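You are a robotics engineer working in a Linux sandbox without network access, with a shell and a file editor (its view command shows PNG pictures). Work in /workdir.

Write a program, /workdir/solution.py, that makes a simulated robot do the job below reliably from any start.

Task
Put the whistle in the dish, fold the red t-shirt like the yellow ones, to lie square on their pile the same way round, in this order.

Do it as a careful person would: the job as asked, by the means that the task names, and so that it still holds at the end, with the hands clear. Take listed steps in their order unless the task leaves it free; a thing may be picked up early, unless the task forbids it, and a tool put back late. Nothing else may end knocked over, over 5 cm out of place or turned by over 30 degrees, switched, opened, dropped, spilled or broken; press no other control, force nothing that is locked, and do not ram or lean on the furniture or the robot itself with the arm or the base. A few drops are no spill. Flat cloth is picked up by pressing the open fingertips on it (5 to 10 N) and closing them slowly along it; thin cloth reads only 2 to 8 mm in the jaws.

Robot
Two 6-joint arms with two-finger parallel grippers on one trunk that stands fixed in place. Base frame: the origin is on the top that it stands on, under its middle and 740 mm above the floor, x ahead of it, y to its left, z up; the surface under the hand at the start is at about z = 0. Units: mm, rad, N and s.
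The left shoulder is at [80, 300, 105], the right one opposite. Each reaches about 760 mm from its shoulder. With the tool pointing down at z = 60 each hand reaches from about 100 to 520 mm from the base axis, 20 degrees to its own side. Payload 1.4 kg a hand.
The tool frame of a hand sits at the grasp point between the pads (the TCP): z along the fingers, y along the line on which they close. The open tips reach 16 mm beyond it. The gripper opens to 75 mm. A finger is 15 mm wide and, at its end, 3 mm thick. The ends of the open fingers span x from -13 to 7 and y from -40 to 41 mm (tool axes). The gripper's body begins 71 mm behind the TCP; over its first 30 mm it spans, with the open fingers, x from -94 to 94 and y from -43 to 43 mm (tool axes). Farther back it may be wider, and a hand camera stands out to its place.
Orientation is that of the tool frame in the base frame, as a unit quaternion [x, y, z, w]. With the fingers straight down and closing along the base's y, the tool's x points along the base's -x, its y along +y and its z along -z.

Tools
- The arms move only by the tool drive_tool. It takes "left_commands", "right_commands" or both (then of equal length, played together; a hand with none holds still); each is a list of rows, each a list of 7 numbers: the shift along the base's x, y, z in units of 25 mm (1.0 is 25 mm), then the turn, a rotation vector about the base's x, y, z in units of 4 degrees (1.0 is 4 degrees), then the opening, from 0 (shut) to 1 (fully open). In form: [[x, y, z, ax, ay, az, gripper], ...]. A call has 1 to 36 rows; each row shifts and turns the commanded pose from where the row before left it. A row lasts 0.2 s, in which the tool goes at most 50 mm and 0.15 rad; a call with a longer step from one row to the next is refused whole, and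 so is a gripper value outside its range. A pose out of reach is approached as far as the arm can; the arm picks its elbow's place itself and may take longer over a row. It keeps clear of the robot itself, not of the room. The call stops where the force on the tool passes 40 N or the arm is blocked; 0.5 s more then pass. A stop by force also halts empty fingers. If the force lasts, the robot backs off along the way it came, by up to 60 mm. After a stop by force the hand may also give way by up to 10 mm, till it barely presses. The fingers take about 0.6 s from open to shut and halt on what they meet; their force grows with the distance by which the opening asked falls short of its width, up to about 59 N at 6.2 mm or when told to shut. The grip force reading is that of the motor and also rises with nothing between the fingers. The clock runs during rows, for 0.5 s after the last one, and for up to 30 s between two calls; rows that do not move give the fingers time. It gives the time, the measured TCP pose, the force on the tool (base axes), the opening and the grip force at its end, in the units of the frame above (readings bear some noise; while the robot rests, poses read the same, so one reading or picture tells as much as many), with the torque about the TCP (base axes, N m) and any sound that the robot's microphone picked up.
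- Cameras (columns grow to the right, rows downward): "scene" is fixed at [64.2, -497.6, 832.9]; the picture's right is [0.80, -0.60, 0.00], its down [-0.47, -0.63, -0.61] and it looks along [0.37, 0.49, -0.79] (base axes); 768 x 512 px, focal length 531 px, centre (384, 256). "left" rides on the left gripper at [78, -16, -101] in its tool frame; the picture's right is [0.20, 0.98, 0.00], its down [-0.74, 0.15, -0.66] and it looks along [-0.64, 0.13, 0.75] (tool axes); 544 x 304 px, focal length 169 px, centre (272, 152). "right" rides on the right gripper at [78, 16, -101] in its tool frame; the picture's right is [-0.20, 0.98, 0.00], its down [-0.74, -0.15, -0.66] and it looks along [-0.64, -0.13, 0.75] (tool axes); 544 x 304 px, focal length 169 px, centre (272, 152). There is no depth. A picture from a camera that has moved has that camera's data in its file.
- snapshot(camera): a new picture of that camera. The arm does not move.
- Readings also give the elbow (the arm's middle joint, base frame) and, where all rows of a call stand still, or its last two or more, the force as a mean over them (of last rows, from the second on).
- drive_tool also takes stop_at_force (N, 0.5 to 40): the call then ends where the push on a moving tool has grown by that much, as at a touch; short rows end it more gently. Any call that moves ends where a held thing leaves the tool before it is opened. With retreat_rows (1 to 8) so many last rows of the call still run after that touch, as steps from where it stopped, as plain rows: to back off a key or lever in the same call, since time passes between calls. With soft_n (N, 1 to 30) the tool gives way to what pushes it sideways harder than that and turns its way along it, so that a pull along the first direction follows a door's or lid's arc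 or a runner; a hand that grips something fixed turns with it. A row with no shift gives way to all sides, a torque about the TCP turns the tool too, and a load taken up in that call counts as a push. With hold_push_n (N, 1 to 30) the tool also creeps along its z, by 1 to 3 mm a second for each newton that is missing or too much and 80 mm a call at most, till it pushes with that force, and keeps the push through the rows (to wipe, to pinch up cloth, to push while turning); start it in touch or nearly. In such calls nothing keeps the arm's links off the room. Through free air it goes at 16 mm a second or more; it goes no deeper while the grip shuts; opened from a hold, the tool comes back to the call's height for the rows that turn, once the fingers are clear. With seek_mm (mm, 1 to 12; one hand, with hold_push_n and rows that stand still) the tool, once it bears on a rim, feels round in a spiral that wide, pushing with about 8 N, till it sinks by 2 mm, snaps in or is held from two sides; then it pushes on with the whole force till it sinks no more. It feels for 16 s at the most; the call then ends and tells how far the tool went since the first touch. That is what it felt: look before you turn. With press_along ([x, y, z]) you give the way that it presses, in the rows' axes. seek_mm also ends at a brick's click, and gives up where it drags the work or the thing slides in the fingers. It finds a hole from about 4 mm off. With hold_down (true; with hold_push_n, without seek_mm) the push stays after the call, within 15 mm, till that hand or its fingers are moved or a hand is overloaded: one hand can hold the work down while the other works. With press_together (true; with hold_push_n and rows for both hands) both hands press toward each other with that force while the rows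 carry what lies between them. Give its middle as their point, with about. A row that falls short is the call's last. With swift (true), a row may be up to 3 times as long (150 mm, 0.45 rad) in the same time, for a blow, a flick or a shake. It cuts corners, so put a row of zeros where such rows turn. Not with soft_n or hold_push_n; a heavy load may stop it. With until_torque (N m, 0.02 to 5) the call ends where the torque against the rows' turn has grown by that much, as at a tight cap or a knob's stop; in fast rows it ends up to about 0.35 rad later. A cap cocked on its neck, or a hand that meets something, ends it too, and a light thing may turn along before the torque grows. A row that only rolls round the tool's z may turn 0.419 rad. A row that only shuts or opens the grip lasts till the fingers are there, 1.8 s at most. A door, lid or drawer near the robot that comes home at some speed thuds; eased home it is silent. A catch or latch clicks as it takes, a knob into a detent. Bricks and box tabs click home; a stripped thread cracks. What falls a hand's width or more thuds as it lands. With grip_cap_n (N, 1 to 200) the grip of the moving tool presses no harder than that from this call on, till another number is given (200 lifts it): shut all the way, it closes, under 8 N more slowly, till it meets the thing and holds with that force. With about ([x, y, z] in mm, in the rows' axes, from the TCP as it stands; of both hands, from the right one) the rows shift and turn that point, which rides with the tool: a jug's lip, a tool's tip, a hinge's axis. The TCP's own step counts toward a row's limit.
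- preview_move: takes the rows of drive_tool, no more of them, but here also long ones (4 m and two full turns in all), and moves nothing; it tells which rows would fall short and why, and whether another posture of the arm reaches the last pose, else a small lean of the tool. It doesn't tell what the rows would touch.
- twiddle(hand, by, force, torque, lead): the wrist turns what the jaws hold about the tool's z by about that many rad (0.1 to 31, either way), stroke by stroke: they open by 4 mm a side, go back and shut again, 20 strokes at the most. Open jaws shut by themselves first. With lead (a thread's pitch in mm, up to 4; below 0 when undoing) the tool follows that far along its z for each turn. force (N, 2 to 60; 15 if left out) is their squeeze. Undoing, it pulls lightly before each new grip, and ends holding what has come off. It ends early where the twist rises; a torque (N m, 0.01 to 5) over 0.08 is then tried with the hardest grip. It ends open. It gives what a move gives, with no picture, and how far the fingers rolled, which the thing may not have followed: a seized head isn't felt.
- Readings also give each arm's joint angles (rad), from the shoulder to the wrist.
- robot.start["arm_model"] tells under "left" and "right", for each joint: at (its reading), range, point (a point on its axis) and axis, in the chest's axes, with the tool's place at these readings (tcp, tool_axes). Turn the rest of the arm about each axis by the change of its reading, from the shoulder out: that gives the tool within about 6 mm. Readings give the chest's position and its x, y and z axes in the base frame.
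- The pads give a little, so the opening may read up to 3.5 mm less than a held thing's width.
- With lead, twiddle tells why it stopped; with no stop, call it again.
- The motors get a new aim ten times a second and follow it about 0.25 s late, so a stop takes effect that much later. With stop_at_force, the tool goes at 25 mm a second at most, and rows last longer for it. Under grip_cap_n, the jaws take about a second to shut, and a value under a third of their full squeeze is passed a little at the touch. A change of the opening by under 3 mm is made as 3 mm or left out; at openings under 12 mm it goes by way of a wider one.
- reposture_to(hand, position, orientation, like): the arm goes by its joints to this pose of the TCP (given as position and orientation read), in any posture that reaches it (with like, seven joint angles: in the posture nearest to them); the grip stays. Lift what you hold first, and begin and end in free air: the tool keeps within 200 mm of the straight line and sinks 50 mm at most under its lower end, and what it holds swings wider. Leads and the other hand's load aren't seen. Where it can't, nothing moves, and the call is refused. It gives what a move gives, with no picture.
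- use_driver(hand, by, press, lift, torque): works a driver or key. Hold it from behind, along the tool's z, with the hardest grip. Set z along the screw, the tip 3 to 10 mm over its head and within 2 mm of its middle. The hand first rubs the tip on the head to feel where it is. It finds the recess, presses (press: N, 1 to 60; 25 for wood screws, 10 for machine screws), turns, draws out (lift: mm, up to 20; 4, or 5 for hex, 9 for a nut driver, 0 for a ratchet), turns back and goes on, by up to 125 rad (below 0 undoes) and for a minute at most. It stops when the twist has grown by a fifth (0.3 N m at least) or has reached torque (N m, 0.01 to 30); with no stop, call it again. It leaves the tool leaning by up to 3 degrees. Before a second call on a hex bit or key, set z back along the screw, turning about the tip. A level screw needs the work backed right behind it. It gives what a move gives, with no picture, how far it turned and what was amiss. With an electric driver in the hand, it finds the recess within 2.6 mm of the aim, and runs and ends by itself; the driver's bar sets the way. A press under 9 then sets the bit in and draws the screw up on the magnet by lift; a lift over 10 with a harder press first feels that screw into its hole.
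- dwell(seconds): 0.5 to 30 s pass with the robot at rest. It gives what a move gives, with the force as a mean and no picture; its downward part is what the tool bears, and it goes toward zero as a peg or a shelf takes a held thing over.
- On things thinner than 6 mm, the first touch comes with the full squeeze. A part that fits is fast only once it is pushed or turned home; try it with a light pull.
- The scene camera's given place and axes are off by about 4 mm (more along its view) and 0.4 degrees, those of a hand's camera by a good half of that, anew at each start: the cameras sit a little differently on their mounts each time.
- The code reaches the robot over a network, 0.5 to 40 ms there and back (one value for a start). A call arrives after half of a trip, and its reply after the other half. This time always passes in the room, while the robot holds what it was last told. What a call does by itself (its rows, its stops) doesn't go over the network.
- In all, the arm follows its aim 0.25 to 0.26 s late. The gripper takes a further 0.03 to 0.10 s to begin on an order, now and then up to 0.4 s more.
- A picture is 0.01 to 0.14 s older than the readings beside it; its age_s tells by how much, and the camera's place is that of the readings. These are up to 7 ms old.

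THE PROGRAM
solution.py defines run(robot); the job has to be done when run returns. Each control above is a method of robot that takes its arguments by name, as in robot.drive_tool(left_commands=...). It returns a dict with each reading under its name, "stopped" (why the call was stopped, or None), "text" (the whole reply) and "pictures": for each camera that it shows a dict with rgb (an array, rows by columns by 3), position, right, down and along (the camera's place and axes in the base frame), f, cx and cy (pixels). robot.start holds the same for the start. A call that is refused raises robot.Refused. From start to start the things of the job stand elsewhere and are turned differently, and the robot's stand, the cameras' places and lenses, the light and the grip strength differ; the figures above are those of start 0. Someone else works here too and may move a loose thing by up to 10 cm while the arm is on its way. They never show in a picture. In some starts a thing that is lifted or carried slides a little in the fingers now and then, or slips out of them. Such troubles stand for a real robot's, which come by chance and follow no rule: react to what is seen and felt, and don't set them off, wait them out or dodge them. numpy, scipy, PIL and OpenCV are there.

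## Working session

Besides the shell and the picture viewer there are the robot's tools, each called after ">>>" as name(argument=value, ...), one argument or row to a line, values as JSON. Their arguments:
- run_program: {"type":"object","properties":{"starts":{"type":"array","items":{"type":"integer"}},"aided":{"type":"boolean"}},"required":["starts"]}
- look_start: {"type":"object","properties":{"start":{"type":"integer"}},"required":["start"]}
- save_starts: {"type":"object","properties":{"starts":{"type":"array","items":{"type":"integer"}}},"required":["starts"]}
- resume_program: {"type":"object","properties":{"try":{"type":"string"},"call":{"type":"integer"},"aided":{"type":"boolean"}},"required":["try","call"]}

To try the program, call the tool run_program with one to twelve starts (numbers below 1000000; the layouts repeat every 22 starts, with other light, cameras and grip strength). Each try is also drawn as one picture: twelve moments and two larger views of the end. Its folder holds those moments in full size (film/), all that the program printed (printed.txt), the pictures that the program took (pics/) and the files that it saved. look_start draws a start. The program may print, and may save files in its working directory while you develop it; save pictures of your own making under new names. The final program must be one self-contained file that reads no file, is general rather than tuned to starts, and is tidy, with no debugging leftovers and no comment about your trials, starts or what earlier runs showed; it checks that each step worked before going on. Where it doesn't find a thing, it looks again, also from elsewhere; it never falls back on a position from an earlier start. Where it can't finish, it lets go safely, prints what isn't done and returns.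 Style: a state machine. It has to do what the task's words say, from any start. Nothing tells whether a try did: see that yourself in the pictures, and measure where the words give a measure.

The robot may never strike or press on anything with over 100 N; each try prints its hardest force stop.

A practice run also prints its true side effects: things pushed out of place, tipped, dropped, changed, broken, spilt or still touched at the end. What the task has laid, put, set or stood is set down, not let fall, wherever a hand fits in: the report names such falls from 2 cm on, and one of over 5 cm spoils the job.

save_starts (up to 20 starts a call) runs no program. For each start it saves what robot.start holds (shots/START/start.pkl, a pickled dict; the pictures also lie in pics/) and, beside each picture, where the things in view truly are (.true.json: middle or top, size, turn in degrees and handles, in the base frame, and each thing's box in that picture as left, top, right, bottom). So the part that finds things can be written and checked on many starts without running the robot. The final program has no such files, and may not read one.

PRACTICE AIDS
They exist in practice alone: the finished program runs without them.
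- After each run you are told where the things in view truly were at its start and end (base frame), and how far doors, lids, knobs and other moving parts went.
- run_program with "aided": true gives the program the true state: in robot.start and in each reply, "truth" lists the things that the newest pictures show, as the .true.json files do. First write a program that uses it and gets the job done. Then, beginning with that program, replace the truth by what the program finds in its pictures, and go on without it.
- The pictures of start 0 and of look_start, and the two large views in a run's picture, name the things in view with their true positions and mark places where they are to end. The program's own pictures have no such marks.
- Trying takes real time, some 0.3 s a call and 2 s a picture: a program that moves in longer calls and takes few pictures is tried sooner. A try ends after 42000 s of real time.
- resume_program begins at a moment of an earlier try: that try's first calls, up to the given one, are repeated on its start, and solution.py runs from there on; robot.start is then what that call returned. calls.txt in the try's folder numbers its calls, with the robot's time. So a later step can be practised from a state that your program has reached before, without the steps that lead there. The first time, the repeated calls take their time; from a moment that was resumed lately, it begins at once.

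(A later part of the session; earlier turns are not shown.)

```bash
cd /workdir && cat src/motion.py src/plan.py
```

```text
class Arms:
    """Plays paths of tool poses on both arms and keeps the newest readings."""

    LINE, QUICK = (48.0, 0.14), (100.0, 0.3)

    def __init__(self, robot):
        self.robot = robot
        self.readings = robot.start
        self.plan = Planner(robot.start["arm_model"])
        self.kin = self.plan.kin
        self.grip = {h: min(self.width(h) / OPEN_MM, 1.0) for h in HANDS}
        self.aim = {h: self.pose(h) for h in HANDS}

    def read(self, hand, name):
        return np.array(self.readings[f"{hand}_{name}"], float)

    def width(self, hand):
        return float(self.read(hand, "gripper_width"))

    def pose(self, hand):
        axes = Rotation.from_quat(self.read(hand, "orientation")).as_matrix()
        return Pose(self.read(hand, "position"), axes, self.grip[hand])

    def joints(self, hand):
        return self.kin[hand].from_readings(self.read(hand, "joint angles"))

    def path(self, goals, start=None, pace=LINE, by_joints=False):
        """Rows of poses that take the hands to their goals together."""
        start = start or self.aim

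        def poses(hand, count):
            a, b, kin = start[hand], goals[hand], self.kin[hand]
            shares = np.arange(count + 1) / count
            if by_joints:
                qa, qb = kin.inverse(*a[:2])[0], kin.inverse(*b[:2])[0]
                return [Pose(*kin.forward(qa + (qb - qa) * s), b.grip) for s in shares]
            swing = turn_between(a.axes, b.axes)
            return [Pose(a.position + (b.position - a.position) * s, turn(swing * s) @ a.axes, b.grip)
                    for s in shares]

        count = 1
        while True:
            tracks = {h: poses(h, count) for h in goals}
            excess = max(max(norm(b.position - a.position) / pace[0],
                             norm(turn_between(a.axes, b.axes)) / pace[1])
                         for track in tracks.values() for a, b in zip(track, track[1:]))
            if excess <= 1:
                return [{h: tracks[h][k] for h in goals} for k in range(1, count + 1)]
            count = max(count + 1, int(count * excess))

    def through(self, stops, start=None, **how):
        """One path through several sets of goals."""
        rows = []
        for goals in stops:
            rows += self.path(goals, rows[-1] if rows else start, **how)
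        return rows

    def commands(self, rows, start):
        result = {}
        for hand in rows[0]:
            track = [start[hand]] + [row[hand] for row in rows]
            result[f"{hand}_commands"] = [
                [*map(float, (b.position - a.position) / 25),
                 *map(float, np.degrees(turn_between(a.axes, b.axes)) / 4), float(b.grip)]
                for a, b in zip(track, track[1:])]
        return result

    def settle(self, hands, sunk=0.0):
        """Take the measured poses as the ones aimed at, or as lying so far over them."""
        self.aim.update(self.shifted(hands, -sunk * UP))

    def play(self, rows, slack=45.0, **options):
        for first in range(0, len(rows), 36):
            part = rows[first:first + 36]
            commands = self.commands(part, self.aim)
            steps = np.abs(np.concatenate(list(commands.values())))
            long = norm(steps[:, :3]).max() > 1.98 or norm(steps[:, 3:6]).max() > 2.1
            self.readings = self.robot.drive_tool(**commands, **options, **({"swift": True} if long else {}))
            self.aim.update(part[-1])
            self.grip.update({h: p.grip for h, p in part[-1].items()})
            short = any(norm(self.pose(h).position - p.position) > slack for h, p in part[-1].items())
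            if self.readings["stopped"] or short:
                self.settle(part[-1])
                raise Stuck(self.readings["stopped"] or "a hand fell short of its goal")

    def move(self, *stops, **how):
        self.play(self.through(stops, **how))

    def shifted(self, hands, shift, grip=None):
        poses = {h: self.pose(h) for h in hands}
        return {h: Pose(p.position + shift, p.axes, p.grip if grip is None else grip) for h, p in poses.items()}

    def travel(self, *stops):
        """Through free air by the joints: both arms together or, where that is safer, one after the other."""
        hands, routes = list(stops[0]), []
        for order in [[hands]] + [[[h], [other(h)]] for h in hands if len(hands) == 2]:
            legs, rows = [], [self.aim]
            for group in order:
                legs.append(self.through([{h: stop[h] for h in group} for stop in stops], pace=self.QUICK, by_joints=True))
                rows += [{**rows[-1], **row} for row in legs[-1]]
            routes.append((self.plan.risk(rows) + 0.5 * len(order), legs))
        for leg in min(routes, key=lambda route: route[0])[1]:
            self.play(leg)
        self.settle(hands)

    def hover(self, poses, height, descent=90):
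        """Bring the hands to so far over these poses, from above."""
        self.travel(*self.plan.track(poses, [{h: p._replace(position=p.position + z * UP) for h, p in poses.items()}
                                             for z in sorted({height, height + descent})])[::-1])

    def take(self, grasps, push=6):
        """Set the fingertips down and close them along the table."""
        down = {h: g.pose for h, g in grasps.items()}
        rows = self.path({h: p._replace(position=p.position + 22 * UP) for h, p in down.items()}, pace=(25, 0.14))
        self.play(rows + self.path(down, rows[-1], pace=(8.1, 0.14)), slack=50)
        slides = 5 if any(norm(g.slide) > 5 for g in grasps.values()) else 0
        shares = [(0, 0)] * 7 + [(k / slides, 0) for k in range(1, slides + 1)] + [(1, k / 4) for k in (1, 2, 3, 4, 4)]
        self.play([{h: Pose(down[h].position + slid * g.slide + shut * (g.follow + g.pose.axes[:, 0]),
                            down[h].axes, g.pose.grip * (1 - shut)) for h, g in grasps.items()}
                   for slid, shut in shares], slack=70, hold_push_n=push, press_along=[0, 0, -1], grip_cap_n=200)
        self.settle(grasps, 12.0)
        self.check_hold(grasps)

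    def check_hold(self, hands):
        if min(self.width(h) for h in hands) < 1:
            raise Stuck("a hand is empty")

    def release(self, hands, grip=0.3):
        """Open a little, draw the fingers out along their length, and rise."""
        start = {h: self.aim[h]._replace(grip=grip) for h in hands}
        rows = [{h: p._replace(position=p.position - 0.6 * k * p.axes[:, 2]) for h, p in start.items()} for k in (1, 2, 3, 4)]
        stops = self.plan.track(start, [{h: p._replace(position=p.position - back * p.axes[:, 2] + up * UP + self.outward(h, p) * share)
                                         for h, p in start.items()} for back, up, share in ((28, 0, 0.4), (32, 55, 1))])
        self.play(rows + self.through(stops, rows[-1], pace=(30, 0.2), by_joints=True), slack=80)
        self.settle(hands)

    def outward(self, hand, pose):
        """The shift that takes a hand out of the cramped ring round its arm's base."""
        reach = (pose.position - self.kin[hand].base) * vec(1, 1, 0)
        return unit(reach) * max(160 - norm(reach), 0)


class Stuck(Exception):
    """A step could not be planned or did not work."""


Pose = namedtuple("Pose", "position axes grip")
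Shortlist = namedtuple("Shortlist", "index costs joints balls")
Grasp = namedtuple("Grasp", "pose slide follow azimuth")


class Block(namedtuple("Block", "centre yaw half top")):
    """An upright box on the table; half holds half of its length, which runs along yaw, and of its width."""

    def local(self, points):
        return (points - self.centre) @ turn(self.yaw * UP)

    def holds(self, points, margin=0.0):
        return (np.abs(self.local(points)[..., :2]) < self.half + margin).all(axis=-1)

    def corners(self):
        return self.centre + np.array([(1, 1, 0), (-1, 1, 0), (-1, -1, 0), (1, -1, 0)]) * vec(*self.half, 0) @ turn(-self.yaw * UP)


class Spot(namedtuple("Spot", "point bearing play run tilt")):
    """Where to take cloth. One fingertip runs along the table to the point, in the direction of the
    bearing (give or take play), with the tool tilted by up to tilt so as to get under an edge."""

    @classmethod
    def pinch(cls, point, bearing=0.0, play=np.pi):
        return cls(at_height(point, 0), bearing, play, 17.0, 0.0)

    @classmethod
    def edge(cls, point, bearing, play=0.5, tilt=0.0):
        return cls(at_height(point, 0), bearing, play, 39.0, tilt)


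class Planner:
    """Picks tool orientations that are in reach and keep the arms clear of the room and of each other."""

    RADII = Kinematics.RADII
    TILTS = np.concatenate([np.zeros((1, 3))] + [
        np.radians(size) * heading(np.linspace(0, 2 * np.pi, min(3 + size // 2, 24), endpoint=False))
        for size in range(7, 100, 7)])
    TURNS = (turn(TILTS)[:, None] @ turn(np.outer((0, -0.4, 0.4), UP))).reshape(-1, 3, 3)
    TURN_COSTS = (norm(TILTS)[:, None] ** 2 + vec(0, 0.12, 0.12)).ravel()
    TRUNK = [Block(vec(0, 0, 0), 0.0, vec(25, 25), 900.0), Block(vec(0, 0, 0), 0.0, vec(45, 45), 130.0)]

    def __init__(self, model):
        self.kin = {h: Kinematics(h, model[h]) for h in HANDS}
        self.blocks = []

    def clearance(self, balls):
        """Least distance of an arm, fingers aside, from the table, the blocks and its own base."""
        centres, radii = balls[..., 3:-2, :], self.RADII[3:-2]
        distances = [centres[..., 2]]
        for block in self.TRUNK + self.blocks:
            distances.append(norm(np.maximum(np.abs(block.local(centres)) - vec(*block.half, block.top), 0)))
        return np.minimum((np.min(distances, axis=0) - radii).min(axis=-1),
                          gap(balls[..., 13:, :], self.RADII[13:], balls[..., :6, :], self.RADII[:6]))

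    def crowding(self, balls, other_balls):
        """A cost for the two arms coming close."""
        distance = gap(balls[..., 5:, :], self.RADII[5:], other_balls[..., 5:, :], self.RADII[5:])
        return np.maximum(25 - distance, 0) / 8

    def risk(self, rows):
        """The worst cost for closeness along rows of poses of both hands; over 3 means a touch."""
        balls = [kin.balls(kin.inverse(*(np.array([row[h][k] for row in rows]) for k in (0, 1)))[0])
                 for h, kin in self.kin.items()]
        return max(self.crowding(*balls).max(), *((12 - self.clearance(b).min()) / 8 for b in balls), 0)

    def shortlist(self, hand, positions, axes, costs, count=110):
        """The cheapest of the candidate poses that suit one arm alone."""
        kin = self.kin[hand]
        joints, margin = kin.inverse(positions, axes)
        index = np.flatnonzero(margin > 0.07)
        if len(index) == 0:
            raise Stuck("a place is out of reach")
        index = index[np.argsort(costs[index])][:3 * count]
        balls = kin.balls(joints[index])
        costs = costs[index] + np.maximum(18 - self.clearance(balls), 0) / 10
        order = np.argsort(costs)[:count]
        return Shortlist(index[order], costs[order], joints[index[order]], balls[order])

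    def pair(self, lists):
        """The cheapest entry of each hand's shortlist such that the arms stay apart, and the cost."""
        if len(lists) == 1:
            return {h: found.index[0] for h, found in lists.items()}, min(f.costs[0] for f in lists.values())
        left, right = lists["left"], lists["right"]
        best = (np.inf, 0, 0)
        for i, cost in enumerate(left.costs):
            if cost + right.costs[0] >= best[0]:
                break
            costs = cost + right.costs + self.crowding(right.balls, left.balls[i])
            best = min(best, (costs.min(), i, costs.argmin()))
        return {"left": left.index[best[1]], "right": right.index[best[2]]}, best[0]

    def grasps(self, spots, later=None):
        """How each hand takes its spot, and the cost.

        later gives, for each hand, where it will go and how far it should have turned by then."""
        lists, found = {}, {}
        for hand, spot in spots.items():
            kin = self.kin[hand]
            tilt, lean, off, flip = (a.ravel() for a in np.meshgrid(
                np.arange(0, spot.tilt + 0.01, 0.14), np.radians(np.arange(-24, 41, 8)),
                np.linspace(-1, 1, 7) * min(spot.play, 1.35), (-np.pi / 2, np.pi / 2)))
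            ahead, azimuth = heading(spot.bearing + off), spot.bearing + off + flip
            axes = turn(np.cross(ahead, UP) * tilt[:, None]) @ tool_frame(azimuth, lean)
            grip = 0.45 if spot.run < 25 else 0.55
            to_lead = axes[:, :, 1] * np.sign(flip)[:, None] * (grip * OPEN_MM / 2 + 1)
            positions = spot.point + 4 * UP - spot.run * ahead - 16 * axes[:, :, 2] - to_lead
            costs = (0.8 * (spot.tilt - tilt) + 2 * lean ** 2 + 0.2 * np.abs(off) / spot.play
                     + 0.05 * wrap(azimuth - kin.azimuth(spot.point)) ** 2
                     + 1.0 * (kin.inverse(positions + 45 * UP + (spot.run - 17) * ahead, axes)[1] < 0.03))
            if later:
                goal, swing = later[hand]
                costs += np.maximum(np.abs(wrap(azimuth + swing - kin.azimuth(goal))) - 1.7, 0)
            slide = ahead * (spot.run * np.clip(2 * tilt - 0.3, 0, 1))[:, None]
            follow = (spot.run * ahead - slide + to_lead) * vec(1, 1, 0)
            lists[hand] = self.shortlist(hand, positions, axes, costs)
            found[hand] = (positions, axes, grip, slide, follow, azimuth)
        picks, cost = self.pair(lists)
        result = {}
        for hand, k in picks.items():
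            positions, axes, grip, slide, follow, azimuth = found[hand]
            result[hand] = Grasp(Pose(positions[k], axes[k], grip), slide[k], follow[k], azimuth[k])
        return result, cost

    def astride(self, hand, point, yaw, like=None):
        """Tool axes that close across the yaw at a point: as upright as can be, or leaning like the given ones."""
        flip, lean, tilt = (a.ravel() for a in np.meshgrid((0, np.pi), np.radians(np.arange(-40, 41, 4)),
                                                           np.radians(np.arange(-28, 29, 4))))
        axes = turn(heading(yaw) * tilt[:, None]) @ tool_frame(yaw + flip, lean)
        costs = norm((axes[:, 2] - (-UP if like is None else like[2])) * vec(1, 3, 0))
        costs += 2.0 * (self.kin[hand].inverse(point + 40 * UP, axes)[1] < 0.05)
        return axes[self.shortlist(hand, point, axes, costs).index[0]]

    def easy(self, hand, position, azimuth, tip=0):
        """Fingers down and tipped by a rotation vector, leaning outward the more the higher they are."""
        own = self.kin[hand].azimuth(position)
        lean = np.interp(position[2], (140, 470), (0, 1.25)) * heading(own - np.pi / 2)
        return turn(lean + tip) @ tool_frame(own + np.clip(wrap(azimuth - own), -1.9, 1.9))

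    def track(self, start, stops):
        """Poses at the positions of the stops, near their axes, with small steps of the joints between."""
        lists, chosen = {}, {}
        for hand in start:
            lists[hand] = [self.shortlist(hand, stop[hand].position, self.TURNS @ stop[hand].axes, self.TURN_COSTS)
                           for stop in stops]
        for hand in list(start) * len(start):
            joints, totals, links = self.kin[hand].inverse(*start[hand][:2])[0][None], np.zeros(1), []
            for k, found in enumerate(lists[hand]):
                steps = totals + 1.5 * ((found.joints[:, None] - joints) ** 2).sum(axis=-1)
                totals, joints = steps.min(axis=1) + found.costs, found.joints
                if other(hand) in chosen:
                    totals += self.crowding(found.balls, lists[other(hand)][k].balls[chosen[other(hand)][k]])
                links.append(steps.argmin(axis=1))
            chosen[hand] = [totals.argmin()]
            for link in links[:0:-1]:
                chosen[hand].insert(0, link[chosen[hand][0]])
        return [{h: stop[h]._replace(axes=self.TURNS[lists[h][k].index[chosen[h][k]]] @ stop[h].axes) for h in start}
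                for k, stop in enumerate(stops)]
```

```bash
cd /workdir && cat src/vision.py src/things.py src/shirt.py
```

```text
class Grid:
    """Square cells over a part of the table; the first index runs along x, the second along y."""

    def __init__(self, low, high, cell):
        self.low, self.cell = at_height(low, 0), cell
        steps = [np.arange(a, b, cell) for a, b in zip(low[:2], high[:2])]
        self.points = np.stack(np.meshgrid(*steps, [0.0], indexing="ij"), axis=-1)[:, :, 0]

    def sample(self, image, points, order=0):
        index = np.moveaxis((points - self.low)[..., :2], -1, 0) / self.cell
        return ndimage.map_coordinates(image.astype(np.float32), index, order=order, mode="nearest")

    def depth(self, mask):
        """Distance to the outline of the mask: above zero inside it, below zero outside."""
        inside, outside = (cv2.distanceTransform(np.uint8(m), cv2.DIST_L2, 5) for m in (mask, ~mask))
        return np.where(mask, inside - 0.5, 0.5 - outside) * self.cell

    def disc(self, radius):
        size = 2 * int(radius / self.cell + 0.5) + 1
        return cv2.getStructuringElement(cv2.MORPH_ELLIPSE, (size, size))

    def opened(self, mask, radius):
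        return cv2.morphologyEx(np.uint8(mask), cv2.MORPH_OPEN, self.disc(radius)) > 0

    def closed(self, mask, radius):
        return cv2.morphologyEx(np.uint8(mask), cv2.MORPH_CLOSE, self.disc(radius)) > 0

    def grown(self, mask, radius):
        return cv2.dilate(np.uint8(mask), self.disc(radius)) > 0

    def rectangle(self, mask):
        """The tightest rectangle round a mask, with the bearing of its long side."""
        centre, size, angle = cv2.minAreaRect(np.float32(self.points[mask][:, :2]))
        angle = np.radians(angle) + (np.pi / 2 if size[0] < size[1] else 0)
        return Block(at_height(centre, 0), wrap(angle, np.pi), (vec(max(size), min(size)) + self.cell) / 2, 0.0)

    def hull(self, mask):
        cells = np.int32(np.argwhere(mask)[:, ::-1])
        return cv2.fillConvexPoly(np.zeros(mask.shape, np.uint8), cv2.convexHull(cells), 1) > 0


TABLE = Grid((40, -800), (680, 500), 2.5)


def blobs(mask):
    """The connected parts of a mask, largest first."""
    labels, count = ndimage.label(mask)
    sizes = np.bincount(labels.ravel())[1:]
    return [labels == k + 1 for k in np.argsort(-sizes)[:min(count, 8)]]


class Picture:
    """A camera picture, with the robot's own parts blanked out."""

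    def __init__(self, data, balls, radii, gripper=None):
        self.rgb = np.float32(data["rgb"])
        self.position = np.array(data["position"], float)
        self.axes = np.array([data["right"], data["down"], data["along"]], float)
        self.focal, self.centre = data["f"], vec(data["cx"], data["cy"]) - 0.5
        self.neutral, self.trust = np.zeros(3), 1.0
        self.clear = np.full(self.rgb.shape[:2], 255, np.uint8)
        for pixel, depth, radius in zip(*self.project(balls), radii):
            if depth > radius + 20:
                stretch = np.hypot(1, norm(pixel - self.centre) / self.focal)
                cv2.circle(self.clear, np.int32(pixel).tolist(), int((radius + 8) * self.focal / depth * stretch), 0, -1)
        if gripper is not None:
            hull = cv2.convexHull(np.int32(self.project(gripper)[0]))
            cv2.fillConvexPoly(self.clear, hull, 0)
            cv2.polylines(self.clear, [hull], True, 0, 9)

    def project(self, points):
        local = (points - self.position) @ self.axes.T
        return self.centre + self.focal * local[..., :2] / np.maximum(local[..., 2:], 1), local[..., 2]

    def flatten(self, grid, z):
        """Logarithms of the colours seen on the level z, against the table top's own, and how well
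        each cell is seen (0: not at all)."""
        points = grid.points + z * UP
        pixels, depth = self.project(points)
        pixels = np.float32(np.clip(pixels, -9, 9999))
        colours = cv2.remap(self.rgb, pixels, None, cv2.INTER_LINEAR, borderMode=cv2.BORDER_REPLICATE)
        seen = (cv2.remap(self.clear, pixels, None, cv2.INTER_LINEAR) == 255) & (depth > 1)
        distance = norm(points - self.position)
        steepness = (self.position[2] - z) / distance
        quality = seen * (steepness > 0.35) * steepness ** 2 * self.focal / distance
        return np.log(colours + 8) - self.neutral, self.trust * quality

    def table_colour(self):
        """The commonest grey on the table, or None where too little of it shows."""
        colours, quality = self.flatten(TABLE, 0)
        colours = colours[(quality > 0) & (np.abs(TABLE.points[..., 0] - 305) < 195)]
        colours = colours[np.abs(np.diff(colours)).max(axis=1) < 0.25]
        return np.median(colours, axis=0) if len(colours) > 500 else None


class View:
    """What pictures show on one level, sorted by colour; each cell comes from those that see it best."""

    def __init__(self, pictures, z, grid=TABLE):
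        self.grid = grid
        colours, quality = (np.array(a) for a in zip(*(picture.flatten(grid, z) for picture in pictures)))
        weights = quality[..., None] ** 3
        colours = (colours * weights).sum(axis=0) / (weights.sum(axis=0) + 1e-12)
        self.quality = quality.max(axis=0)
        self.seen = self.quality > 0
        self.light = colours.mean(axis=-1)
        red_green, green_blue = colours[..., 0] - colours[..., 1], colours[..., 1] - colours[..., 2]
        grey = (np.abs(red_green) < 0.22) & (np.abs(green_blue) < 0.22)
        self.red = self.seen & (red_green - green_blue > 0.35) & (red_green > 0.45)
        self.yellow = self.seen & (green_blue - red_green > 0.25) & (green_blue > 0.45)
        self.warmth = self.seen * np.minimum(red_green + green_blue, 4 * np.minimum(red_green, green_blue + 0.05))
        self.whiteness = self.seen * (self.light - np.abs(red_green) / 2 - np.abs(green_blue))
        self.bare = self.seen & grey & (np.abs(self.light) < 0.4)

    def grain(self):
        """The fine pattern of the bare table top, and where that shows."""
        bare = np.float32(~self.grid.grown(~self.bare, 8))
        fine, coarse = (cv2.GaussianBlur(np.float32(self.light) * bare, (0, 0), s)
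                        / (cv2.GaussianBlur(bare, (0, 0), s) + 1e-6) for s in (1.2, 7))
        return np.clip(fine - coarse, -0.05, 0.05) * bare, bare


class Eyes:
    """Takes pictures, and finds where a hand camera truly is from the pattern of the table top."""

    POLE = np.outer(np.arange(30, 900, 25), UP)
    POLE_RADII = np.where(POLE[:, 2] < 130, 45, 18)

    def __init__(self, arms):
        self.arms = arms
        self.neutral = {}
        self.grain, self.weight = np.zeros((2,) + TABLE.points.shape[:2], np.float32)
        self.errors = {h: [] for h in HANDS}

    def picture(self, camera):
        data = self.arms.robot.snapshot(camera=camera)["pictures"][camera]
        balls = [self.arms.kin[h].balls(self.arms.joints(h))[:12 if h == camera else None] for h in HANDS]
        radii = [Kinematics.RADII[:len(b)] for b in balls]
        picture = Picture(data, np.vstack(balls + [self.POLE]), np.concatenate(radii + [self.POLE_RADII]),
                          self.gripper_hull(camera) if camera in HANDS else None)
        if self.neutral.get(camera) is None:
            self.neutral[camera] = picture.table_colour()
        if self.neutral[camera] is not None:
            picture.neutral = self.neutral[camera]
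        if camera in HANDS:
            tcp = self.arms.pose(camera).position
            local = picture.axes @ (tcp - picture.position)
            if self.register(picture):
                self.errors[camera].append((tcp, picture.position + local @ picture.axes - tcp))
            else:
                picture.trust = 0.3
                picture.position = picture.position + self.error(camera, tcp)
        return picture

    def error(self, hand, point):
        """How far along the table a hand near this point truly is from where it is read."""
        if not self.errors[hand]:
            return np.zeros(3)
        places, errors = np.swapaxes(self.errors[hand], 0, 1)
        weights = 1 / (norm(places - point) ** 2 + 30 ** 2) ** 2
        return np.average(errors, axis=0, weights=weights) * vec(1, 1, 0)

    def gripper_hull(self, hand):
        pose, half = self.arms.pose(hand), self.arms.width(hand) / 2
        outline = ((5, half + 3, 12), (-14, half + 3, 16), (-2, half + 22, -62), (-80, half + 30, -55),
                   (-10, 62, -75), (-10, 55, -105), (-80, 55, -130))
        return pose.position + np.array([(x, side * y, z) for side in (-1, 1) for x, y, z in outline]) @ pose.axes.T

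    def learn(self, picture):
        """Add the table's pattern from a picture of known pose, where none is known yet."""
        pattern, bare = View([picture], 0).grain()
        new = (bare > 0) & (self.weight == 0) & (picture.trust == 1)
        self.grain[new], self.weight[new] = pattern[new], 1

    def matches(self, picture, reach):
        """Points of the table as the picture places them, and where their pattern truly lies."""
        pattern, bare = View([picture], 0).grain()
        padded, side, pairs = np.pad(self.grain, reach), 12, []
        for i in range(side, len(bare) - side, 7):
            for j in range(side, len(bare[0]) - side, 7):
                patch = np.s_[i - side:i + side, j - side:j + side]
                if bare[patch].mean() > 0.7 and self.weight[patch].mean() > 0.6:
                    window = padded[i - side:i + side + 2 * reach, j - side:j + side + 2 * reach]
                    _, score, _, at = cv2.minMaxLoc(cv2.matchTemplate(window, pattern[patch], cv2.TM_CCOEFF_NORMED))
                    if score > 0.45:
                        pairs.append(TABLE.points[i, j] + np.outer((0, TABLE.cell), vec(at[1] - reach, at[0] - reach, 0)))
        return np.swapaxes(np.reshape(pairs, (-1, 2, 3)), 0, 1)

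    def register(self, picture):
        """Correct the picture's pose; tells whether that worked."""
        position, axes, change = picture.position, picture.axes, np.zeros(6)

        def pose(change):
            return position + 9 * change[:3], axes @ turn(0.06 * change[3:]).T

        def misses(change):
            place, turned = pose(change)
            world = rays @ turned
            return (place - world * place[2] / world[:, 2:] - true)[:, :2]

        def residuals(change, spread):
            miss = misses(change)
            return np.append(miss / np.hypot(spread, norm(miss))[:, None], change / 2)

        for reach, spreads in ((24, (25, 10, 5)), (8, (5, 3)), (4, (3,))):
            seen, true = self.matches(picture, reach)
            if len(seen) < 12:
                break
            rays = (seen - picture.position) @ picture.axes.T
            for spread in spreads:
                change = optimize.least_squares(residuals, change, args=(spread,), max_nfev=30).x
            picture.position, picture.axes = pose(change)
        else:
            if (norm(misses(change)) < 3).sum() > max(10, 0.6 * len(seen)) and np.abs(change).max() < 4:
                return True
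        picture.position, picture.axes = position, axes
        return False


WHISTLE_HALF, DISH_HALF, PILE_HALF = vec(27, 11), vec(51, 36), vec(108, 88)
WHISTLE_TOP, DISH_TOP, PILE_TOP = 22.0, 18.0, 50.0


def find_box(strength, levels, half, limit):
    """The patch that stands out in strength and comes nearest to a rectangle of this size, or None."""
    best, area = None, 4 * half.prod() / TABLE.cell ** 2
    for level in levels:
        labels, _ = ndimage.label(strength > level, np.ones((3, 3)))
        sizes = np.bincount(labels.ravel())
        for label in np.flatnonzero((sizes > 0.3 * area) & (sizes < 2 * area)):
            patch = labels == label
            box, hull = TABLE.rectangle(patch), TABLE.hull(patch)
            around = TABLE.grown(hull, 12) & ~TABLE.grown(hull, 5)
            misfit = (np.abs(box.half - half).sum() + 30 * max(0.85 - hull.sum() * TABLE.cell ** 2 / (4 * box.half.prod()), 0)
                      + 25 * (strength[around] > level - 0.08).mean())
            if misfit < limit:
                best, limit = box, misfit
    return best


def find_whistle(pictures, area):
    view = View(pictures, WHISTLE_TOP / 2)
    cloth = TABLE.grown(TABLE.opened(view.red | view.yellow, 20), 12)
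    strength = np.where(area & view.seen & ~cloth, view.warmth, 9)
    box = find_box(strength, np.arange(0.25, 1.3, 0.1), WHISTLE_HALF, 17)
    return box and box._replace(top=WHISTLE_TOP)


def find_dish(pictures, area):
    view = View(pictures, DISH_TOP - 2)
    cloth = TABLE.closed(TABLE.opened(view.red | view.yellow, 15), 60)
    box = find_box(view.whiteness * (area & ~cloth), np.arange(0.08, 0.6, 0.05), DISH_HALF, 11)
    return box and box._replace(top=DISH_TOP)


def footprint(pictures, colour, levels, area):
    """The rectangle that a thick flat thing of this colour covers on all of the levels, or None."""
    parts = [blobs(TABLE.closed(TABLE.opened(getattr(View(pictures, z), colour) & area, 4), 15)) for z in levels]
    common = all(parts) and np.all([TABLE.hull(part[0]) for part in parts], axis=0)
    return TABLE.rectangle(common) if np.any(common) else None


def find_pile(pictures, area):
    """The yellow pile, with its yaw pointing from the collar to the fold, or None."""
    box = footprint(pictures, "yellow", (PILE_TOP - 4, 14), area)
    if box is None or np.abs(box.half - PILE_HALF).max() > 14:
        return None
    view = View(pictures, PILE_TOP - 4)
    printed = box.local(TABLE.points[box.holds(TABLE.points, -20) & view.seen & ~view.yellow])[:, 0]
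    return box._replace(yaw=wrap(box.yaw + np.pi * (printed.mean() < 0)), top=PILE_TOP) if len(printed) else None


def front_edge(pictures):
    """How far ahead the table top reaches."""
    bare = blobs(TABLE.opened(View(pictures, 0).bare, 8))
    return np.percentile(TABLE.points[bare[0]][:, 0], 99.5) + 12


class Cloth:
    """The red shirt as it lies on the table."""

    def __init__(self, view):
        parts = blobs(TABLE.closed(TABLE.opened(view.red, 3), 5))
        if not parts or parts[0].sum() * TABLE.cell ** 2 < 8000:
            raise Stuck("the red shirt is not in sight")
        near = TABLE.grown(parts[0], 30)
        red = np.any([part for part in parts if (part & near).any()], axis=0)
        white = (view.whiteness > 0.2) & TABLE.closed(red, 75)
        self.mask = ndimage.binary_fill_holes(TABLE.closed(red | white, 5))
        self.print = TABLE.opened(self.mask & ~red & (view.light > np.median(view.light[red]) + 0.45), 3)
        self.points = TABLE.points[self.mask]
        self.centre = self.points.mean(axis=0)
        self.area = len(self.points) * TABLE.cell ** 2
        self.face_up = self.print.sum() * TABLE.cell ** 2 > 900
        self.depth = cv2.GaussianBlur(TABLE.depth(self.mask), (0, 0), 1.5)
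        slope = -np.stack(np.gradient(self.depth), axis=-1)
        self.normals = slope / (norm(slope)[..., None] + 1e-6)
        rim = TABLE.grown(self.mask, 8) & ~self.mask
        self.hidden = (rim & ~view.seen).sum() / rim.sum()

    def extreme(self, outward, near=None, radius=50):
        """The cloth's farthest point in a direction, or the farthest one near a given point."""
        points = self.points
        if near is not None:
            distances = norm(points - near)
            points = points[distances < max(radius, distances.min() + 15)]
        reach = points @ outward
        return points[reach > reach.max() - 3].mean(axis=0)

    def nearest_edge(self, point):
        rim = TABLE.points[np.abs(self.depth) < TABLE.cell]
        return rim[norm(rim - point).argmin()]

    def inward(self, point):
        return unit(self.points[norm(self.points - point) < 60].mean(axis=0) - point)

    def ends(self):
        """The two points that lie farthest apart, the left one first."""
        ways = heading(np.radians(np.arange(0, 180, 5)))
        way = ways[np.ptp(self.points @ ways.T, axis=0).argmax()]
        return self.extreme(way), self.extreme(-way)


def trace(corners, step):
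    """Evenly spaced points round a counter-clockwise polygon, and the outward normals there."""
    points, normals = [], []
    for a, b in zip(corners, np.roll(corners, -1, axis=0)):
        count = max(round(norm(b - a) / step), 1)
        points += [a + (b - a) * (k + 0.5) / count for k in range(count)]
        normals += [np.cross(unit(b - a), UP)] * count
    return np.array(points), np.array(normals)


class Shape:
    """The outline of the shirt when it has been laid out in a certain way (x ahead, y to the left).

    The edge nearer than x = loose is the one that the hands let go of, and may lie anyhow."""

    def __init__(self, name, corners, loose, give):
        self.name, self.loose, self.give = name, loose, give
        self.corners = np.array(corners, float) @ np.eye(2, 3)
        outline, normals = trace(self.corners, 12)
        firm = outline[:, 0] > loose
        self.outline, self.normals = outline[firm], normals[firm]
        self.middle = outline.mean(axis=0)
        self.knots = self.middle + np.array([(x, y, 0) for x in range(-180, 181, 120) for y in range(-240, 241, 120)])

    def basis(self, points):
        """The ways in which the shape can be bent, stretched and shifted."""
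        bumps = np.exp(-(norm(points[..., None, :] - self.knots) / 130) ** 2)
        return np.concatenate([self.give * bumps, 0.006 * self.give * (points - self.middle)[..., :2],
                               30 + 0 * points[..., :1]], axis=-1)


SLANT = ((0, 0), (185, 150), (200, 120), (285, 130), (275, 275), (245, 350), (180, 425), (110, 455), (0, 490))
BY_SLEEVES = Shape("by sleeves", ((-15, -235), (15, -240), (75, -205), (85, -158), (335, -150), (335, 150), (85, 158),
                                  (75, 205), (15, 240), (-15, 235)), 0, 8)
HEM_RIGHT = Shape("hem right", SLANT, 5, 14)
HEM_LEFT = Shape("hem left", [(x, -y) for x, y in SLANT[::-1]], 5, 14)
SIDEWAYS = Shape("sideways", ((-115, 0), (150, 0), (155, 245), (198, 232), (248, 310), (128, 388), (56, 427), (0, 412),
                              (-56, 427), (-115, 395)), -70, 8)
SHAPES = (BY_SLEEVES, HEM_RIGHT, HEM_LEFT, SIDEWAYS)


class Fit:
    """A shape, placed and bent so as to follow the cloth's outline."""

    def __init__(self, cloth, shape):
        self.cloth, self.shape = cloth, shape
        _, self.middle, angle = max((self.placing(a) for a in np.radians(np.arange(-30, 31, 5))), key=lambda p: p[0])
        self.rotation = turn(angle * UP)
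        basis = shape.basis(shape.outline)
        self.bend = np.zeros((basis.shape[1], 2))
        for spread in (30, 30, 22, 22, 16, 16, 12, 12):
            depth, normals, agree = self.compare()
            weights = agree / (1 + (depth / np.where(depth > 0, 2 * spread, spread)) ** 2) ** 2 / 8 ** 2
            rows = (basis[:, :, None] * normals[:, None, :]).reshape(len(basis), -1)
            wanted = depth + rows @ self.bend.ravel()
            self.bend = np.linalg.solve((rows.T * weights) @ rows + np.eye(rows.shape[1]),
                                        (rows.T * weights) @ wanted).reshape(-1, 2)
        depth, _, agree = self.compare()
        self.matched = agree * np.exp(-(depth / 9) ** 2)
        region = self.region(self.place(trace(shape.corners, 10)[0]))
        near = ((TABLE.points - self.middle) @ self.rotation + shape.middle)[..., 0] < shape.loose + 20
        self.odd = ((region != cloth.mask) * np.where(near, 0.3, 1)).sum() / region.sum()
        self.score = self.matched.mean() - 2 * self.odd - 0.005 * (self.bend ** 2).sum()

    def placing(self, angle):
        """Where the stiff shape fits best at this angle: how well, the place of its middle, the angle."""
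        cloth, shape, cell, half = self.cloth, self.shape, 4 * TABLE.cell, 32
        edge = np.exp(-(cloth.depth / 22) ** 2)[..., None] * cloth.normals
        image = cv2.blur(np.float32(np.dstack([edge, cloth.mask])), (4, 4))[::4, ::4]
        rotation = turn(angle * UP)

        def cells(points):
            return np.int32(((points - shape.middle) @ rotation.T)[:, :2] / cell + half + 0.5)

        layers = np.zeros((3, 2 * half + 1, 2 * half + 1), np.float32)
        layers[(slice(2), *cells(shape.outline).T)] = (shape.normals @ rotation.T)[:, :2].T
        cv2.fillPoly(layers[2], [cells(shape.corners)[:, ::-1]], 0.2)
        image = np.pad(image, ((half, half), (half, half), (0, 0)))
        _, score, _, at = cv2.minMaxLoc(cv2.matchTemplate(image, np.dstack(layers), cv2.TM_CCORR))
        return score, TABLE.low + cell * vec(at[1], at[0], 0), angle

    def place(self, points):
        """Where points of the shape lie on the table."""
        return (self.middle + (points - self.shape.middle) @ self.rotation.T
                + self.shape.basis(points) @ self.bend @ np.eye(2, 3))

    def region(self, points):
        cells = np.int32((points - TABLE.low)[:, 1::-1] / TABLE.cell + 0.5)
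        return cv2.fillPoly(np.zeros(self.cloth.mask.shape, np.uint8), [cells], 1) > 0

    def compare(self):
        """For the shape's outline: how deep in the cloth, the cloth's normal, and how well they agree."""
        points = self.place(self.shape.outline)
        normals = np.stack([TABLE.sample(self.cloth.normals[..., k], points, 1) for k in (0, 1)], axis=-1)
        cosine = (normals * (self.shape.normals @ self.rotation.T)[:, :2]).sum(axis=-1)
        return TABLE.sample(self.cloth.depth, points, 1), normals, np.clip((cosine - 0.6) / 0.25, 0, 1)

    def support(self, point, radius=90):
        """The share of the shape's outline round one of its points that the cloth follows."""
        return self.matched[norm(self.shape.outline - point) < radius].mean()
```

```bash
cd /workdir && cat dev/trace.py dev/mock.py dev/looks.py dev/cover.py dev/lib.py dev/stackpics.py dev/picno.py dev/brief.sh dev/replay.py; ls runs | tail -30
```

```text
# ---- development only: logs every call and saves the readings with each picture
import time as _time, builtins as _b, json as _json, pickle as _pickle
_LOG=[]
def log(*a):
    if not _LOG: _LOG.append(open('log.txt','w'))
    _b.print(*map(_fmt,a),file=_LOG[0],flush=True)
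def _fmt(v):
    if isinstance(v,Block): return f"<{v.centre[0]:.0f},{v.centre[1]:.0f} {np.degrees(v.yaw):.0f}d {2*v.half[0]:.0f}x{2*v.half[1]:.0f}>"
    if isinstance(v,dict): return '{'+' '.join(f'{k}:{_fmt(x)}' for k,x in v.items())+'}'
    if isinstance(v,(list,tuple,np.ndarray)): return '['+','.join(_fmt(x) for x in v)+']'
    if isinstance(v,(float,np.floating)): return f'{v:.0f}' if abs(v)>=20 or np.isinf(v) or v==round(v) else f'{v:.2f}'
    return str(v)
class Traced:
    def __init__(self,robot):
        self.r=robot; self.start=dict(robot.start); self.Refused=robot.Refused; self.w0=_time.time(); self.n=0; self.shots=0
        if 'left_position' not in self.start: self.start.update(robot.dwell(seconds=0.5))
        self.start.setdefault('arm_model',ARM_MODEL); self.last=self.start; self.truth=self.start.get('truth')
    def __getattr__(self,name):
        def call(**k):
            r=getattr(self.r,name)(**k); self.n+=1
            if r.get('truth'): self.truth=r['truth']
            if name=='preview_move':
                if 'short' in r['text']: log('   preview:',r['text'].replace('\n',' / ')[:200])
            elif name=='snapshot':
                self.shots+=1
                _json.dump({k_:v for k_,v in self.last.items() if k_ not in ('pictures','text','arm_model','truth')}|{'truth':self.truth,'camera':k['camera']},open(f'state_{self.shots:03d}.json','w'))
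                s=self.shirt()
                log(f"[{self.n}] snap {self.shots} {k['camera']}",{a:s[a] for a in ('own_corners','neck','lies_open','top_z') if a in s} if s and k['camera']=='scene' else '')
            else:
                self.last=r; hs=[h for h in HANDS if h+'_commands' in k] or HANDS
                extra=[l[:160] for l in r['text'].split('\n') if not l.startswith(('left_','right_','time','chest')) and 'joints allow' not in l]
                log(f"[{self.n}] w{_time.time()-self.w0:.0f} t{r['time']}",*[f"| {h[0]} {np.round(r[h+'_position']).astype(int).tolist()} F{np.round(r[h+'_force']).astype(int).tolist()} w{r[h+'_gripper_width']} g{r[h+'_grip_force']:.0f}" for h in hs],r['stopped'] or '',*extra)
            return r
        return call
    def shirt(self):
        for t in self.truth or []:
            if t['name']=='red t-shirt': return t
MAX_STATES=60; MAX_ACTIONS=11
def dump(job,pictures):
    C,Q=(np.array(a) for a in zip(*(p.flatten(TABLE,6) for p in pictures))); W=Q[...,None]**3
    c=(C*W).sum(0)/(W.sum(0)+1e-12); im=np.uint8(np.clip(np.exp(c)*125-8,0,255)*(Q.max(0)>0)[...,None])
    job.dumps=getattr(job,'dumps',0)+1; f=job.fit; s=job.robot.shirt()
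    _pickle.dump(dict(im=im,colours=np.float16(c),quality=np.float16(Q.max(0)),history=list(job.history),failures=job.failures,truth=job.robot.truth,call=job.robot.n,
        outline=f.place(f.shape.outline),matched=f.matched,score=f.score,shape=f.shape.name,pile=tuple(job.pile),dish=tuple(job.dish),front=job.front,errors=job.eyes.errors,grain=np.float16(job.eyes.grain),weight=job.eyes.weight>0),open(f'look_{job.dumps:02d}.pkl','wb'))
    log('LOOK',job.dumps,'call',job.robot.n,job.history[-1:],f'{f.shape.name} {f.score:.2f} area {job.cloth.area:.0f} print {job.cloth.print.sum()*6.25:.0f} hidden {job.cloth.hidden:.2f} trust',[p.trust for p in pictures])
"""Kinematics-only stand-in for the robot with a flat picture world, to catch errors before a slow run."""
import pickle, json, sys, numpy as np, importlib.util, os, cv2, glob, time
from scipy.spatial.transform import Rotation
sys.path[:0]=['/workdir/src','/workdir/dev']
from base import Kinematics, vec
from armmodel import ARM_MODEL
from util import load_pic
KIN={h:Kinematics(h,ARM_MODEL[h]) for h in ('left','right')}
CAM={'left':(vec(78,-16,-100.3),vec(.203,.979,0),vec(-.643,.133,.754)),'right':(vec(77.7,14.8,-100.5),vec(-.203,.979,0),vec(-.643,-.133,.754))}
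def H(c,z): 
    K=np.array([[c['f'],0,c['cx']],[0,c['f'],c['cy']],[0,0,1]]); R=np.array([c['right'],c['down'],c['along']])
    return K@R@np.array([[1,0,0],[0,1,0],[0,0,z]]-np.outer(c['position'],[0,0,1]))
last=lambda r:load_pic(sorted(glob.glob(f'/workdir/runs/{r}/pics/*scene.png'))[-1])
class Refused(Exception): pass
class Mock:
    Refused=Refused
    def __init__(s,seq):
        s.start=pickle.load(open(f'/workdir/shots/4/start.pkl','rb'))
        s.start['truth']=json.load(open(f'/workdir/shots/4/pics/000_scene.true.json'))['things']
        s.r={k:v for k,v in s.start.items()}; s.pre={}; s.seq=seq; s.k=0; s.held=False; s.whistle=False
    def drive_tool(s,left_commands=None,right_commands=None,swift=False,**kw):
        r=dict(s.r)
        if left_commands and right_commands: assert len(left_commands)==len(right_commands)
        for h,rows in (('left',left_commands),('right',right_commands)):
            if not rows: continue
            assert 1<=len(rows)<=36
            p=np.array(r[h+'_position'],float); R=Rotation.from_quat(r[h+'_orientation'])
            p[2]-=s.pre.pop(h,0)
            if kw.get('hold_push_n'): s.pre[h]=12 if kw['hold_push_n']>4 else 6
            for row in rows:
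                d=np.array(row[:3])*25; rv=np.radians(np.array(row[3:6])*4); f=3 if swift else 1
                assert np.linalg.norm(d)<=50*f and np.linalg.norm(rv)<=.15*f and 0<=row[6]<=1,(d,rv)
                p=p+d; R=Rotation.from_rotvec(rv)*R
                q,mg=KIN[h].inverse(p,R.as_matrix())
                if mg<0 and (q[2]<.45 or np.delete(np.minimum(q-KIN[h].low,KIN[h].high-q),2).min()<0): print('MOCK unreachable',h,p.round(),q.round(2))
            q=q.copy(); q[[0,4,5]]*=KIN[h].sign; q[4]+=np.pi/2; r[h+'_joint angles']=list(np.insert(q,2,0))
            r[h+'_position']=list(map(float,p.round(1))); r[h+'_orientation']=list(map(float,R.as_quat())); r[h+'_gripper_width']=max(17 if s.k==0 else 3,75*row[6]); r[h+'_grip_force']=15 if row[6]==0 else 0
        held=r['left_grip_force']+r['right_grip_force']>5
        if s.held and not held: s.k=min(s.k+1,len(s.seq)-1)
        s.held=held
        r['time']=round(r['time']+.5+.2*len(rows or left_commands),1); r['pictures']={}
        r['stopped']=None; r['text']=''; s.r=r
        return s.r
    def snapshot(s,camera):
        c=dict(s.seq[s.k]); c['rgb']=c['rgb'].copy()
        if s.k:
            c['rgb'][330:362,478:522]=c['rgb'][330:362,430:474]
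            uv=H(c,11)@np.array([[481,256,1],[531,256,1],[531,274,1],[481,274,1]]).T; cv2.fillPoly(c['rgb'],[np.int32((uv[:2]/uv[2]).T)],(230,110,40))
        if camera!='scene':
            p=np.array(s.r[camera+'_position']); R=Rotation.from_quat(s.r[camera+'_orientation']).as_matrix(); o,r,a=CAM[camera]
            d=dict(position=p+R@o,right=R@r,down=R@np.cross(a,r),along=R@a,f=169,cx=272,cy=152)
            z=12 if p[1]>100 and p[2]<200 else 0
            d['rgb']=cv2.warpPerspective(c['rgb'],H(d,z)@np.linalg.inv(H(c,z)),(544,304)); c=d
        return {'stopped':None,'pictures':{camera:c},'truth':s.r['truth']}
    def dwell(s,seconds): return s.r
    def preview_move(s,**k): return {'text':'ok'}
if __name__=='__main__':
    spec=importlib.util.spec_from_file_location('sol','/workdir/solution.py'); m=importlib.util.module_from_spec(spec); spec.loader.exec_module(m)
    os.makedirs('/tmp/mock',exist_ok=True); os.chdir('/tmp/mock')
    heap=load_pic('/workdir/shots/4/pics/000_scene.png'); rope=last('029_start4')
    from picno import snap_path; P=lambda r,n:load_pic(snap_path(r,n))
    m.run(Mock([heap,heap,rope,rope,P('038_start53',72),P('038_start53',26),P('038_start57',52),P('038_start57',89),P('038_start47',53),last('028_start4'),last('029_start4'),last('037_start4')]))
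"""looks.py RUN [starts...]: one row of looks per start"""
exec(open('/workdir/dev/lib.py').read()); exec(open('/workdir/dev/draw.py').read())
import re
run=sys.argv[1]; dirs=[d for d in sorted(glob.glob(f'/workdir/runs/{run}_start*')) if len(sys.argv)<3 or d.split('start')[-1] in sys.argv[2:]]
first=int(os.environ.get('FROM',1)); cols=int(os.environ.get('COLS',5)); ims=[]; lab=[]; sc=float(os.environ.get('SC',1))
Y0,Y1=eval(os.environ.get('YS','-620,120'))
for d in dirs:
    fs=sorted(glob.glob(d+'/look_*.pkl')); fs=fs[first-1:] if first>0 else fs[first:]
    prev=None
    for f in fs:
        L=pickle.load(open(f,'rb'))
        if prev==L['history'] and not os.environ.get('ALL'): continue
        if not re.search(os.environ.get('ONLY',''),(L['history'] or [''])[-1]): prev=L['history']; continue
        prev=L['history']
        im=disp(L['im'][...,::-1])
        if not os.environ.get('NOFIT'):
            for p,m in zip(px(L['outline'])[::2],L['matched'][::2]): cv2.circle(im,p.tolist(),1,(0,255,0) if m>.5 else (255,128,0),-1)
        for t in L['truth'] or []:
            if t['name']=='red t-shirt':
                for k,p in enumerate(t['own_corners']+[t['neck']]): cv2.putText(im,'HHSSN'[k],(px(np.array(p))+(-3,3)).tolist(),0,.35,(255,255,255),1)
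        im=crop(im,Y0,Y1)[16:]
        im=cv2.resize(im,None,fx=sc,fy=sc,interpolation=cv2.INTER_CUBIC)
        cv2.putText(im,f"{d.split('start')[-1]}.{int(f[-6:-4])} {(L['history'] or [''])[-1]} > {L.get('shape','')} {L['score']:.2f}",(3,13),0,.45,(0,255,255),1); ims.append(im)
montage(ims,cols,'/workdir/dev/m0.png')
exec(open('/workdir/dev/lib.py').read())
K={h:Kinematics(h,ARM_MODEL[h]) for h in HANDS}
ims=[]
for s in range(22):
    c=load_pic(f'shots/{s}/pics/000_scene.png')
    res=5.; xs=np.arange(640,0,-res); ys=np.arange(420,-760,-res); X,Y=np.meshgrid(xs,ys,indexing='ij'); P=np.stack([X,Y,0*X],-1)
    uv,d=project(c,P); vis=(uv[...,0]>2)&(uv[...,0]<766)&(uv[...,1]>2)&(uv[...,1]<510)
    D=P-c['position']; D/=norm(D)[...,None]
    def hidden(B,R):
        o=B-c['position']; t=D@o.T; return (((o*o).sum(1)-t*t)<R*R).any(-1)
    work=(X>110)&(X<540)&(Y>-560)&(Y<100)
    hid=hidden(np.array([[0,0,z] for z in range(0,900,20)]),np.full(45,22))
    pick=[]
    for h,sg in (('left',1),('right',-1)):
        C=[vec(sg*y,l,e,1.3,0,0) for y in (1.0,1.57,2.2) for l,e in ((-.3,1.0),(-.3,2.0),(.4,1.5))]
        H=[hidden(K[h].balls(q),Kinematics.RADII+5) for q in C]; k=int(np.argmin([(x&work&vis).sum() for x in H])); hid|=H[k]; pick.append(k)
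    im=top(c,0,0,640,-760,420,res,False); im[~vis|hid]=(255,0,255)
    cv2.rectangle(im,(int((420-100)/res),int((640-540)/res)),(int((420+560)/res),int((640-110)/res)),(0,255,0),1)
    ims.append(im); print(s,pick,round((work&vis&~hid).sum()/work.sum(),2),end='; ')
montage(ims,5,'/workdir/dev/m1.png',1.25,[str(s) for s in range(22)])
import sys; sys.path.insert(0,'/workdir/dev')
from util import *
log=print
for _f in ('src/base.py','src/plan.py','src/motion.py','src/vision.py','src/things.py','src/shirt.py','dev/armmodel.py'):
    if os.path.exists('/workdir/'+_f): exec(open('/workdir/'+_f).read())
KIN={h:Kinematics(h,ARM_MODEL[h]) for h in HANDS}
def disp(im): return np.ascontiguousarray(im[::-1,::-1])
"""stackpics.py RUN starts: scene crops round the pile and hand views during the last stack"""
exec(open('/workdir/dev/lib.py').read())
from picno import snap_path
import re
run=sys.argv[1]; rows=[]
for s in sys.argv[2:]:
    d=f'{run}_start{s}'; L=open(f'/workdir/runs/{d}/log.txt').read(); L=L[L.rindex('STATE stack'):]
    snaps=re.findall(r'snap (\d+) (\w+)',L); ims=[]
    sc=[n for n,c in snaps if c=='scene'][:4]
    m=re.search(r'pile <(\d+),(\d+)',open(f'/workdir/runs/{d}/log.txt').read()); c3=vec(float(m[1]),float(m[2])-10,120)
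    for n in sc:
        c=load_pic(snap_path(d,int(n))); R=np.array([c['right'],c['down'],c['along']]); l=R@(c3-np.array(c['position'])); u,v=(l[:2]/l[2]*c['f']+(c['cx'],c['cy'])).astype(int)
        im=np.pad(c['rgb'],((150,150),(150,150),(0,0)))[v+30:v+250,u+35:u+265,::-1]; ims.append(cv2.resize(im,(318,304),interpolation=cv2.INTER_CUBIC))
    n=[n for n,c in snaps if c=='left'][-1]
    ims.append(load_pic(snap_path(d,int(n)))['rgb'][:,122:422,::-1][::-1,::-1]); ims+= [np.zeros_like(ims[0])]*(5-len(ims))
    rows.append(np.hstack(ims))
w=max(r.shape[1] for r in rows); cv2.imwrite('/workdir/dev/m0.png',np.vstack([np.pad(r,((0,0),(0,w-r.shape[1]),(0,0))) for r in rows]))
import glob
def snap_path(run,n):
    """path of the n-th snapshot of a try (as numbered in log.txt)"""
    return [f for f in sorted(glob.glob(f'/workdir/runs/{run}/pics/*.png')) if '/000_' not in f][n-1]
#!/bin/bash
for d in /workdir/runs/$1_start${2:-*}; do echo "== ${d##*start} $(grep -o ' w[0-9]* t' $d/log.txt | tail -1)"; grep -E "${P:-TROUBLE|LOOK}" $d/log.txt | cut -c1-${W:-110} | uniq -c | sed 's/^ *//' | head -${N:-40}; done
exec(open('/workdir/dev/lib.py').read())
import time
class Fake:
    def __init__(s): s.start=dict(pickle.load(open('/workdir/shots/4/start.pkl','rb')))
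    def snapshot(s,camera): return {'pictures':{camera:s.pic}}
def eyes():
    r=Fake(); return Eyes(Arms(r))
def feed(E,f,s):
    E.arms.robot.pic=load_pic(f); E.arms.readings=s; return E.picture(f[:-4].split('_')[-1])
def shots(run):
    fs=[f for f in sorted(glob.glob(f'/workdir/runs/{run}/pics/*.png')) if '000_' not in f]
    st=[json.load(open(f)) for f in sorted(glob.glob(f'/workdir/runs/{run}/state_*.json'))]
    return list(zip(fs[-len(st):],st))
032_start4
033_start4
034_start4
035_start4
036_start4
037_start4
038_start44
038_start46
038_start47
038_start48
038_start52
038_start53
038_start54
038_start55
038_start57
038_start62
038_start64
038_start65
039_start67
039_start69
039_start71
039_start72
039_start73
039_start75
039_start78
039_start80
039_start81
039_start82
039_start83
039_start85
```

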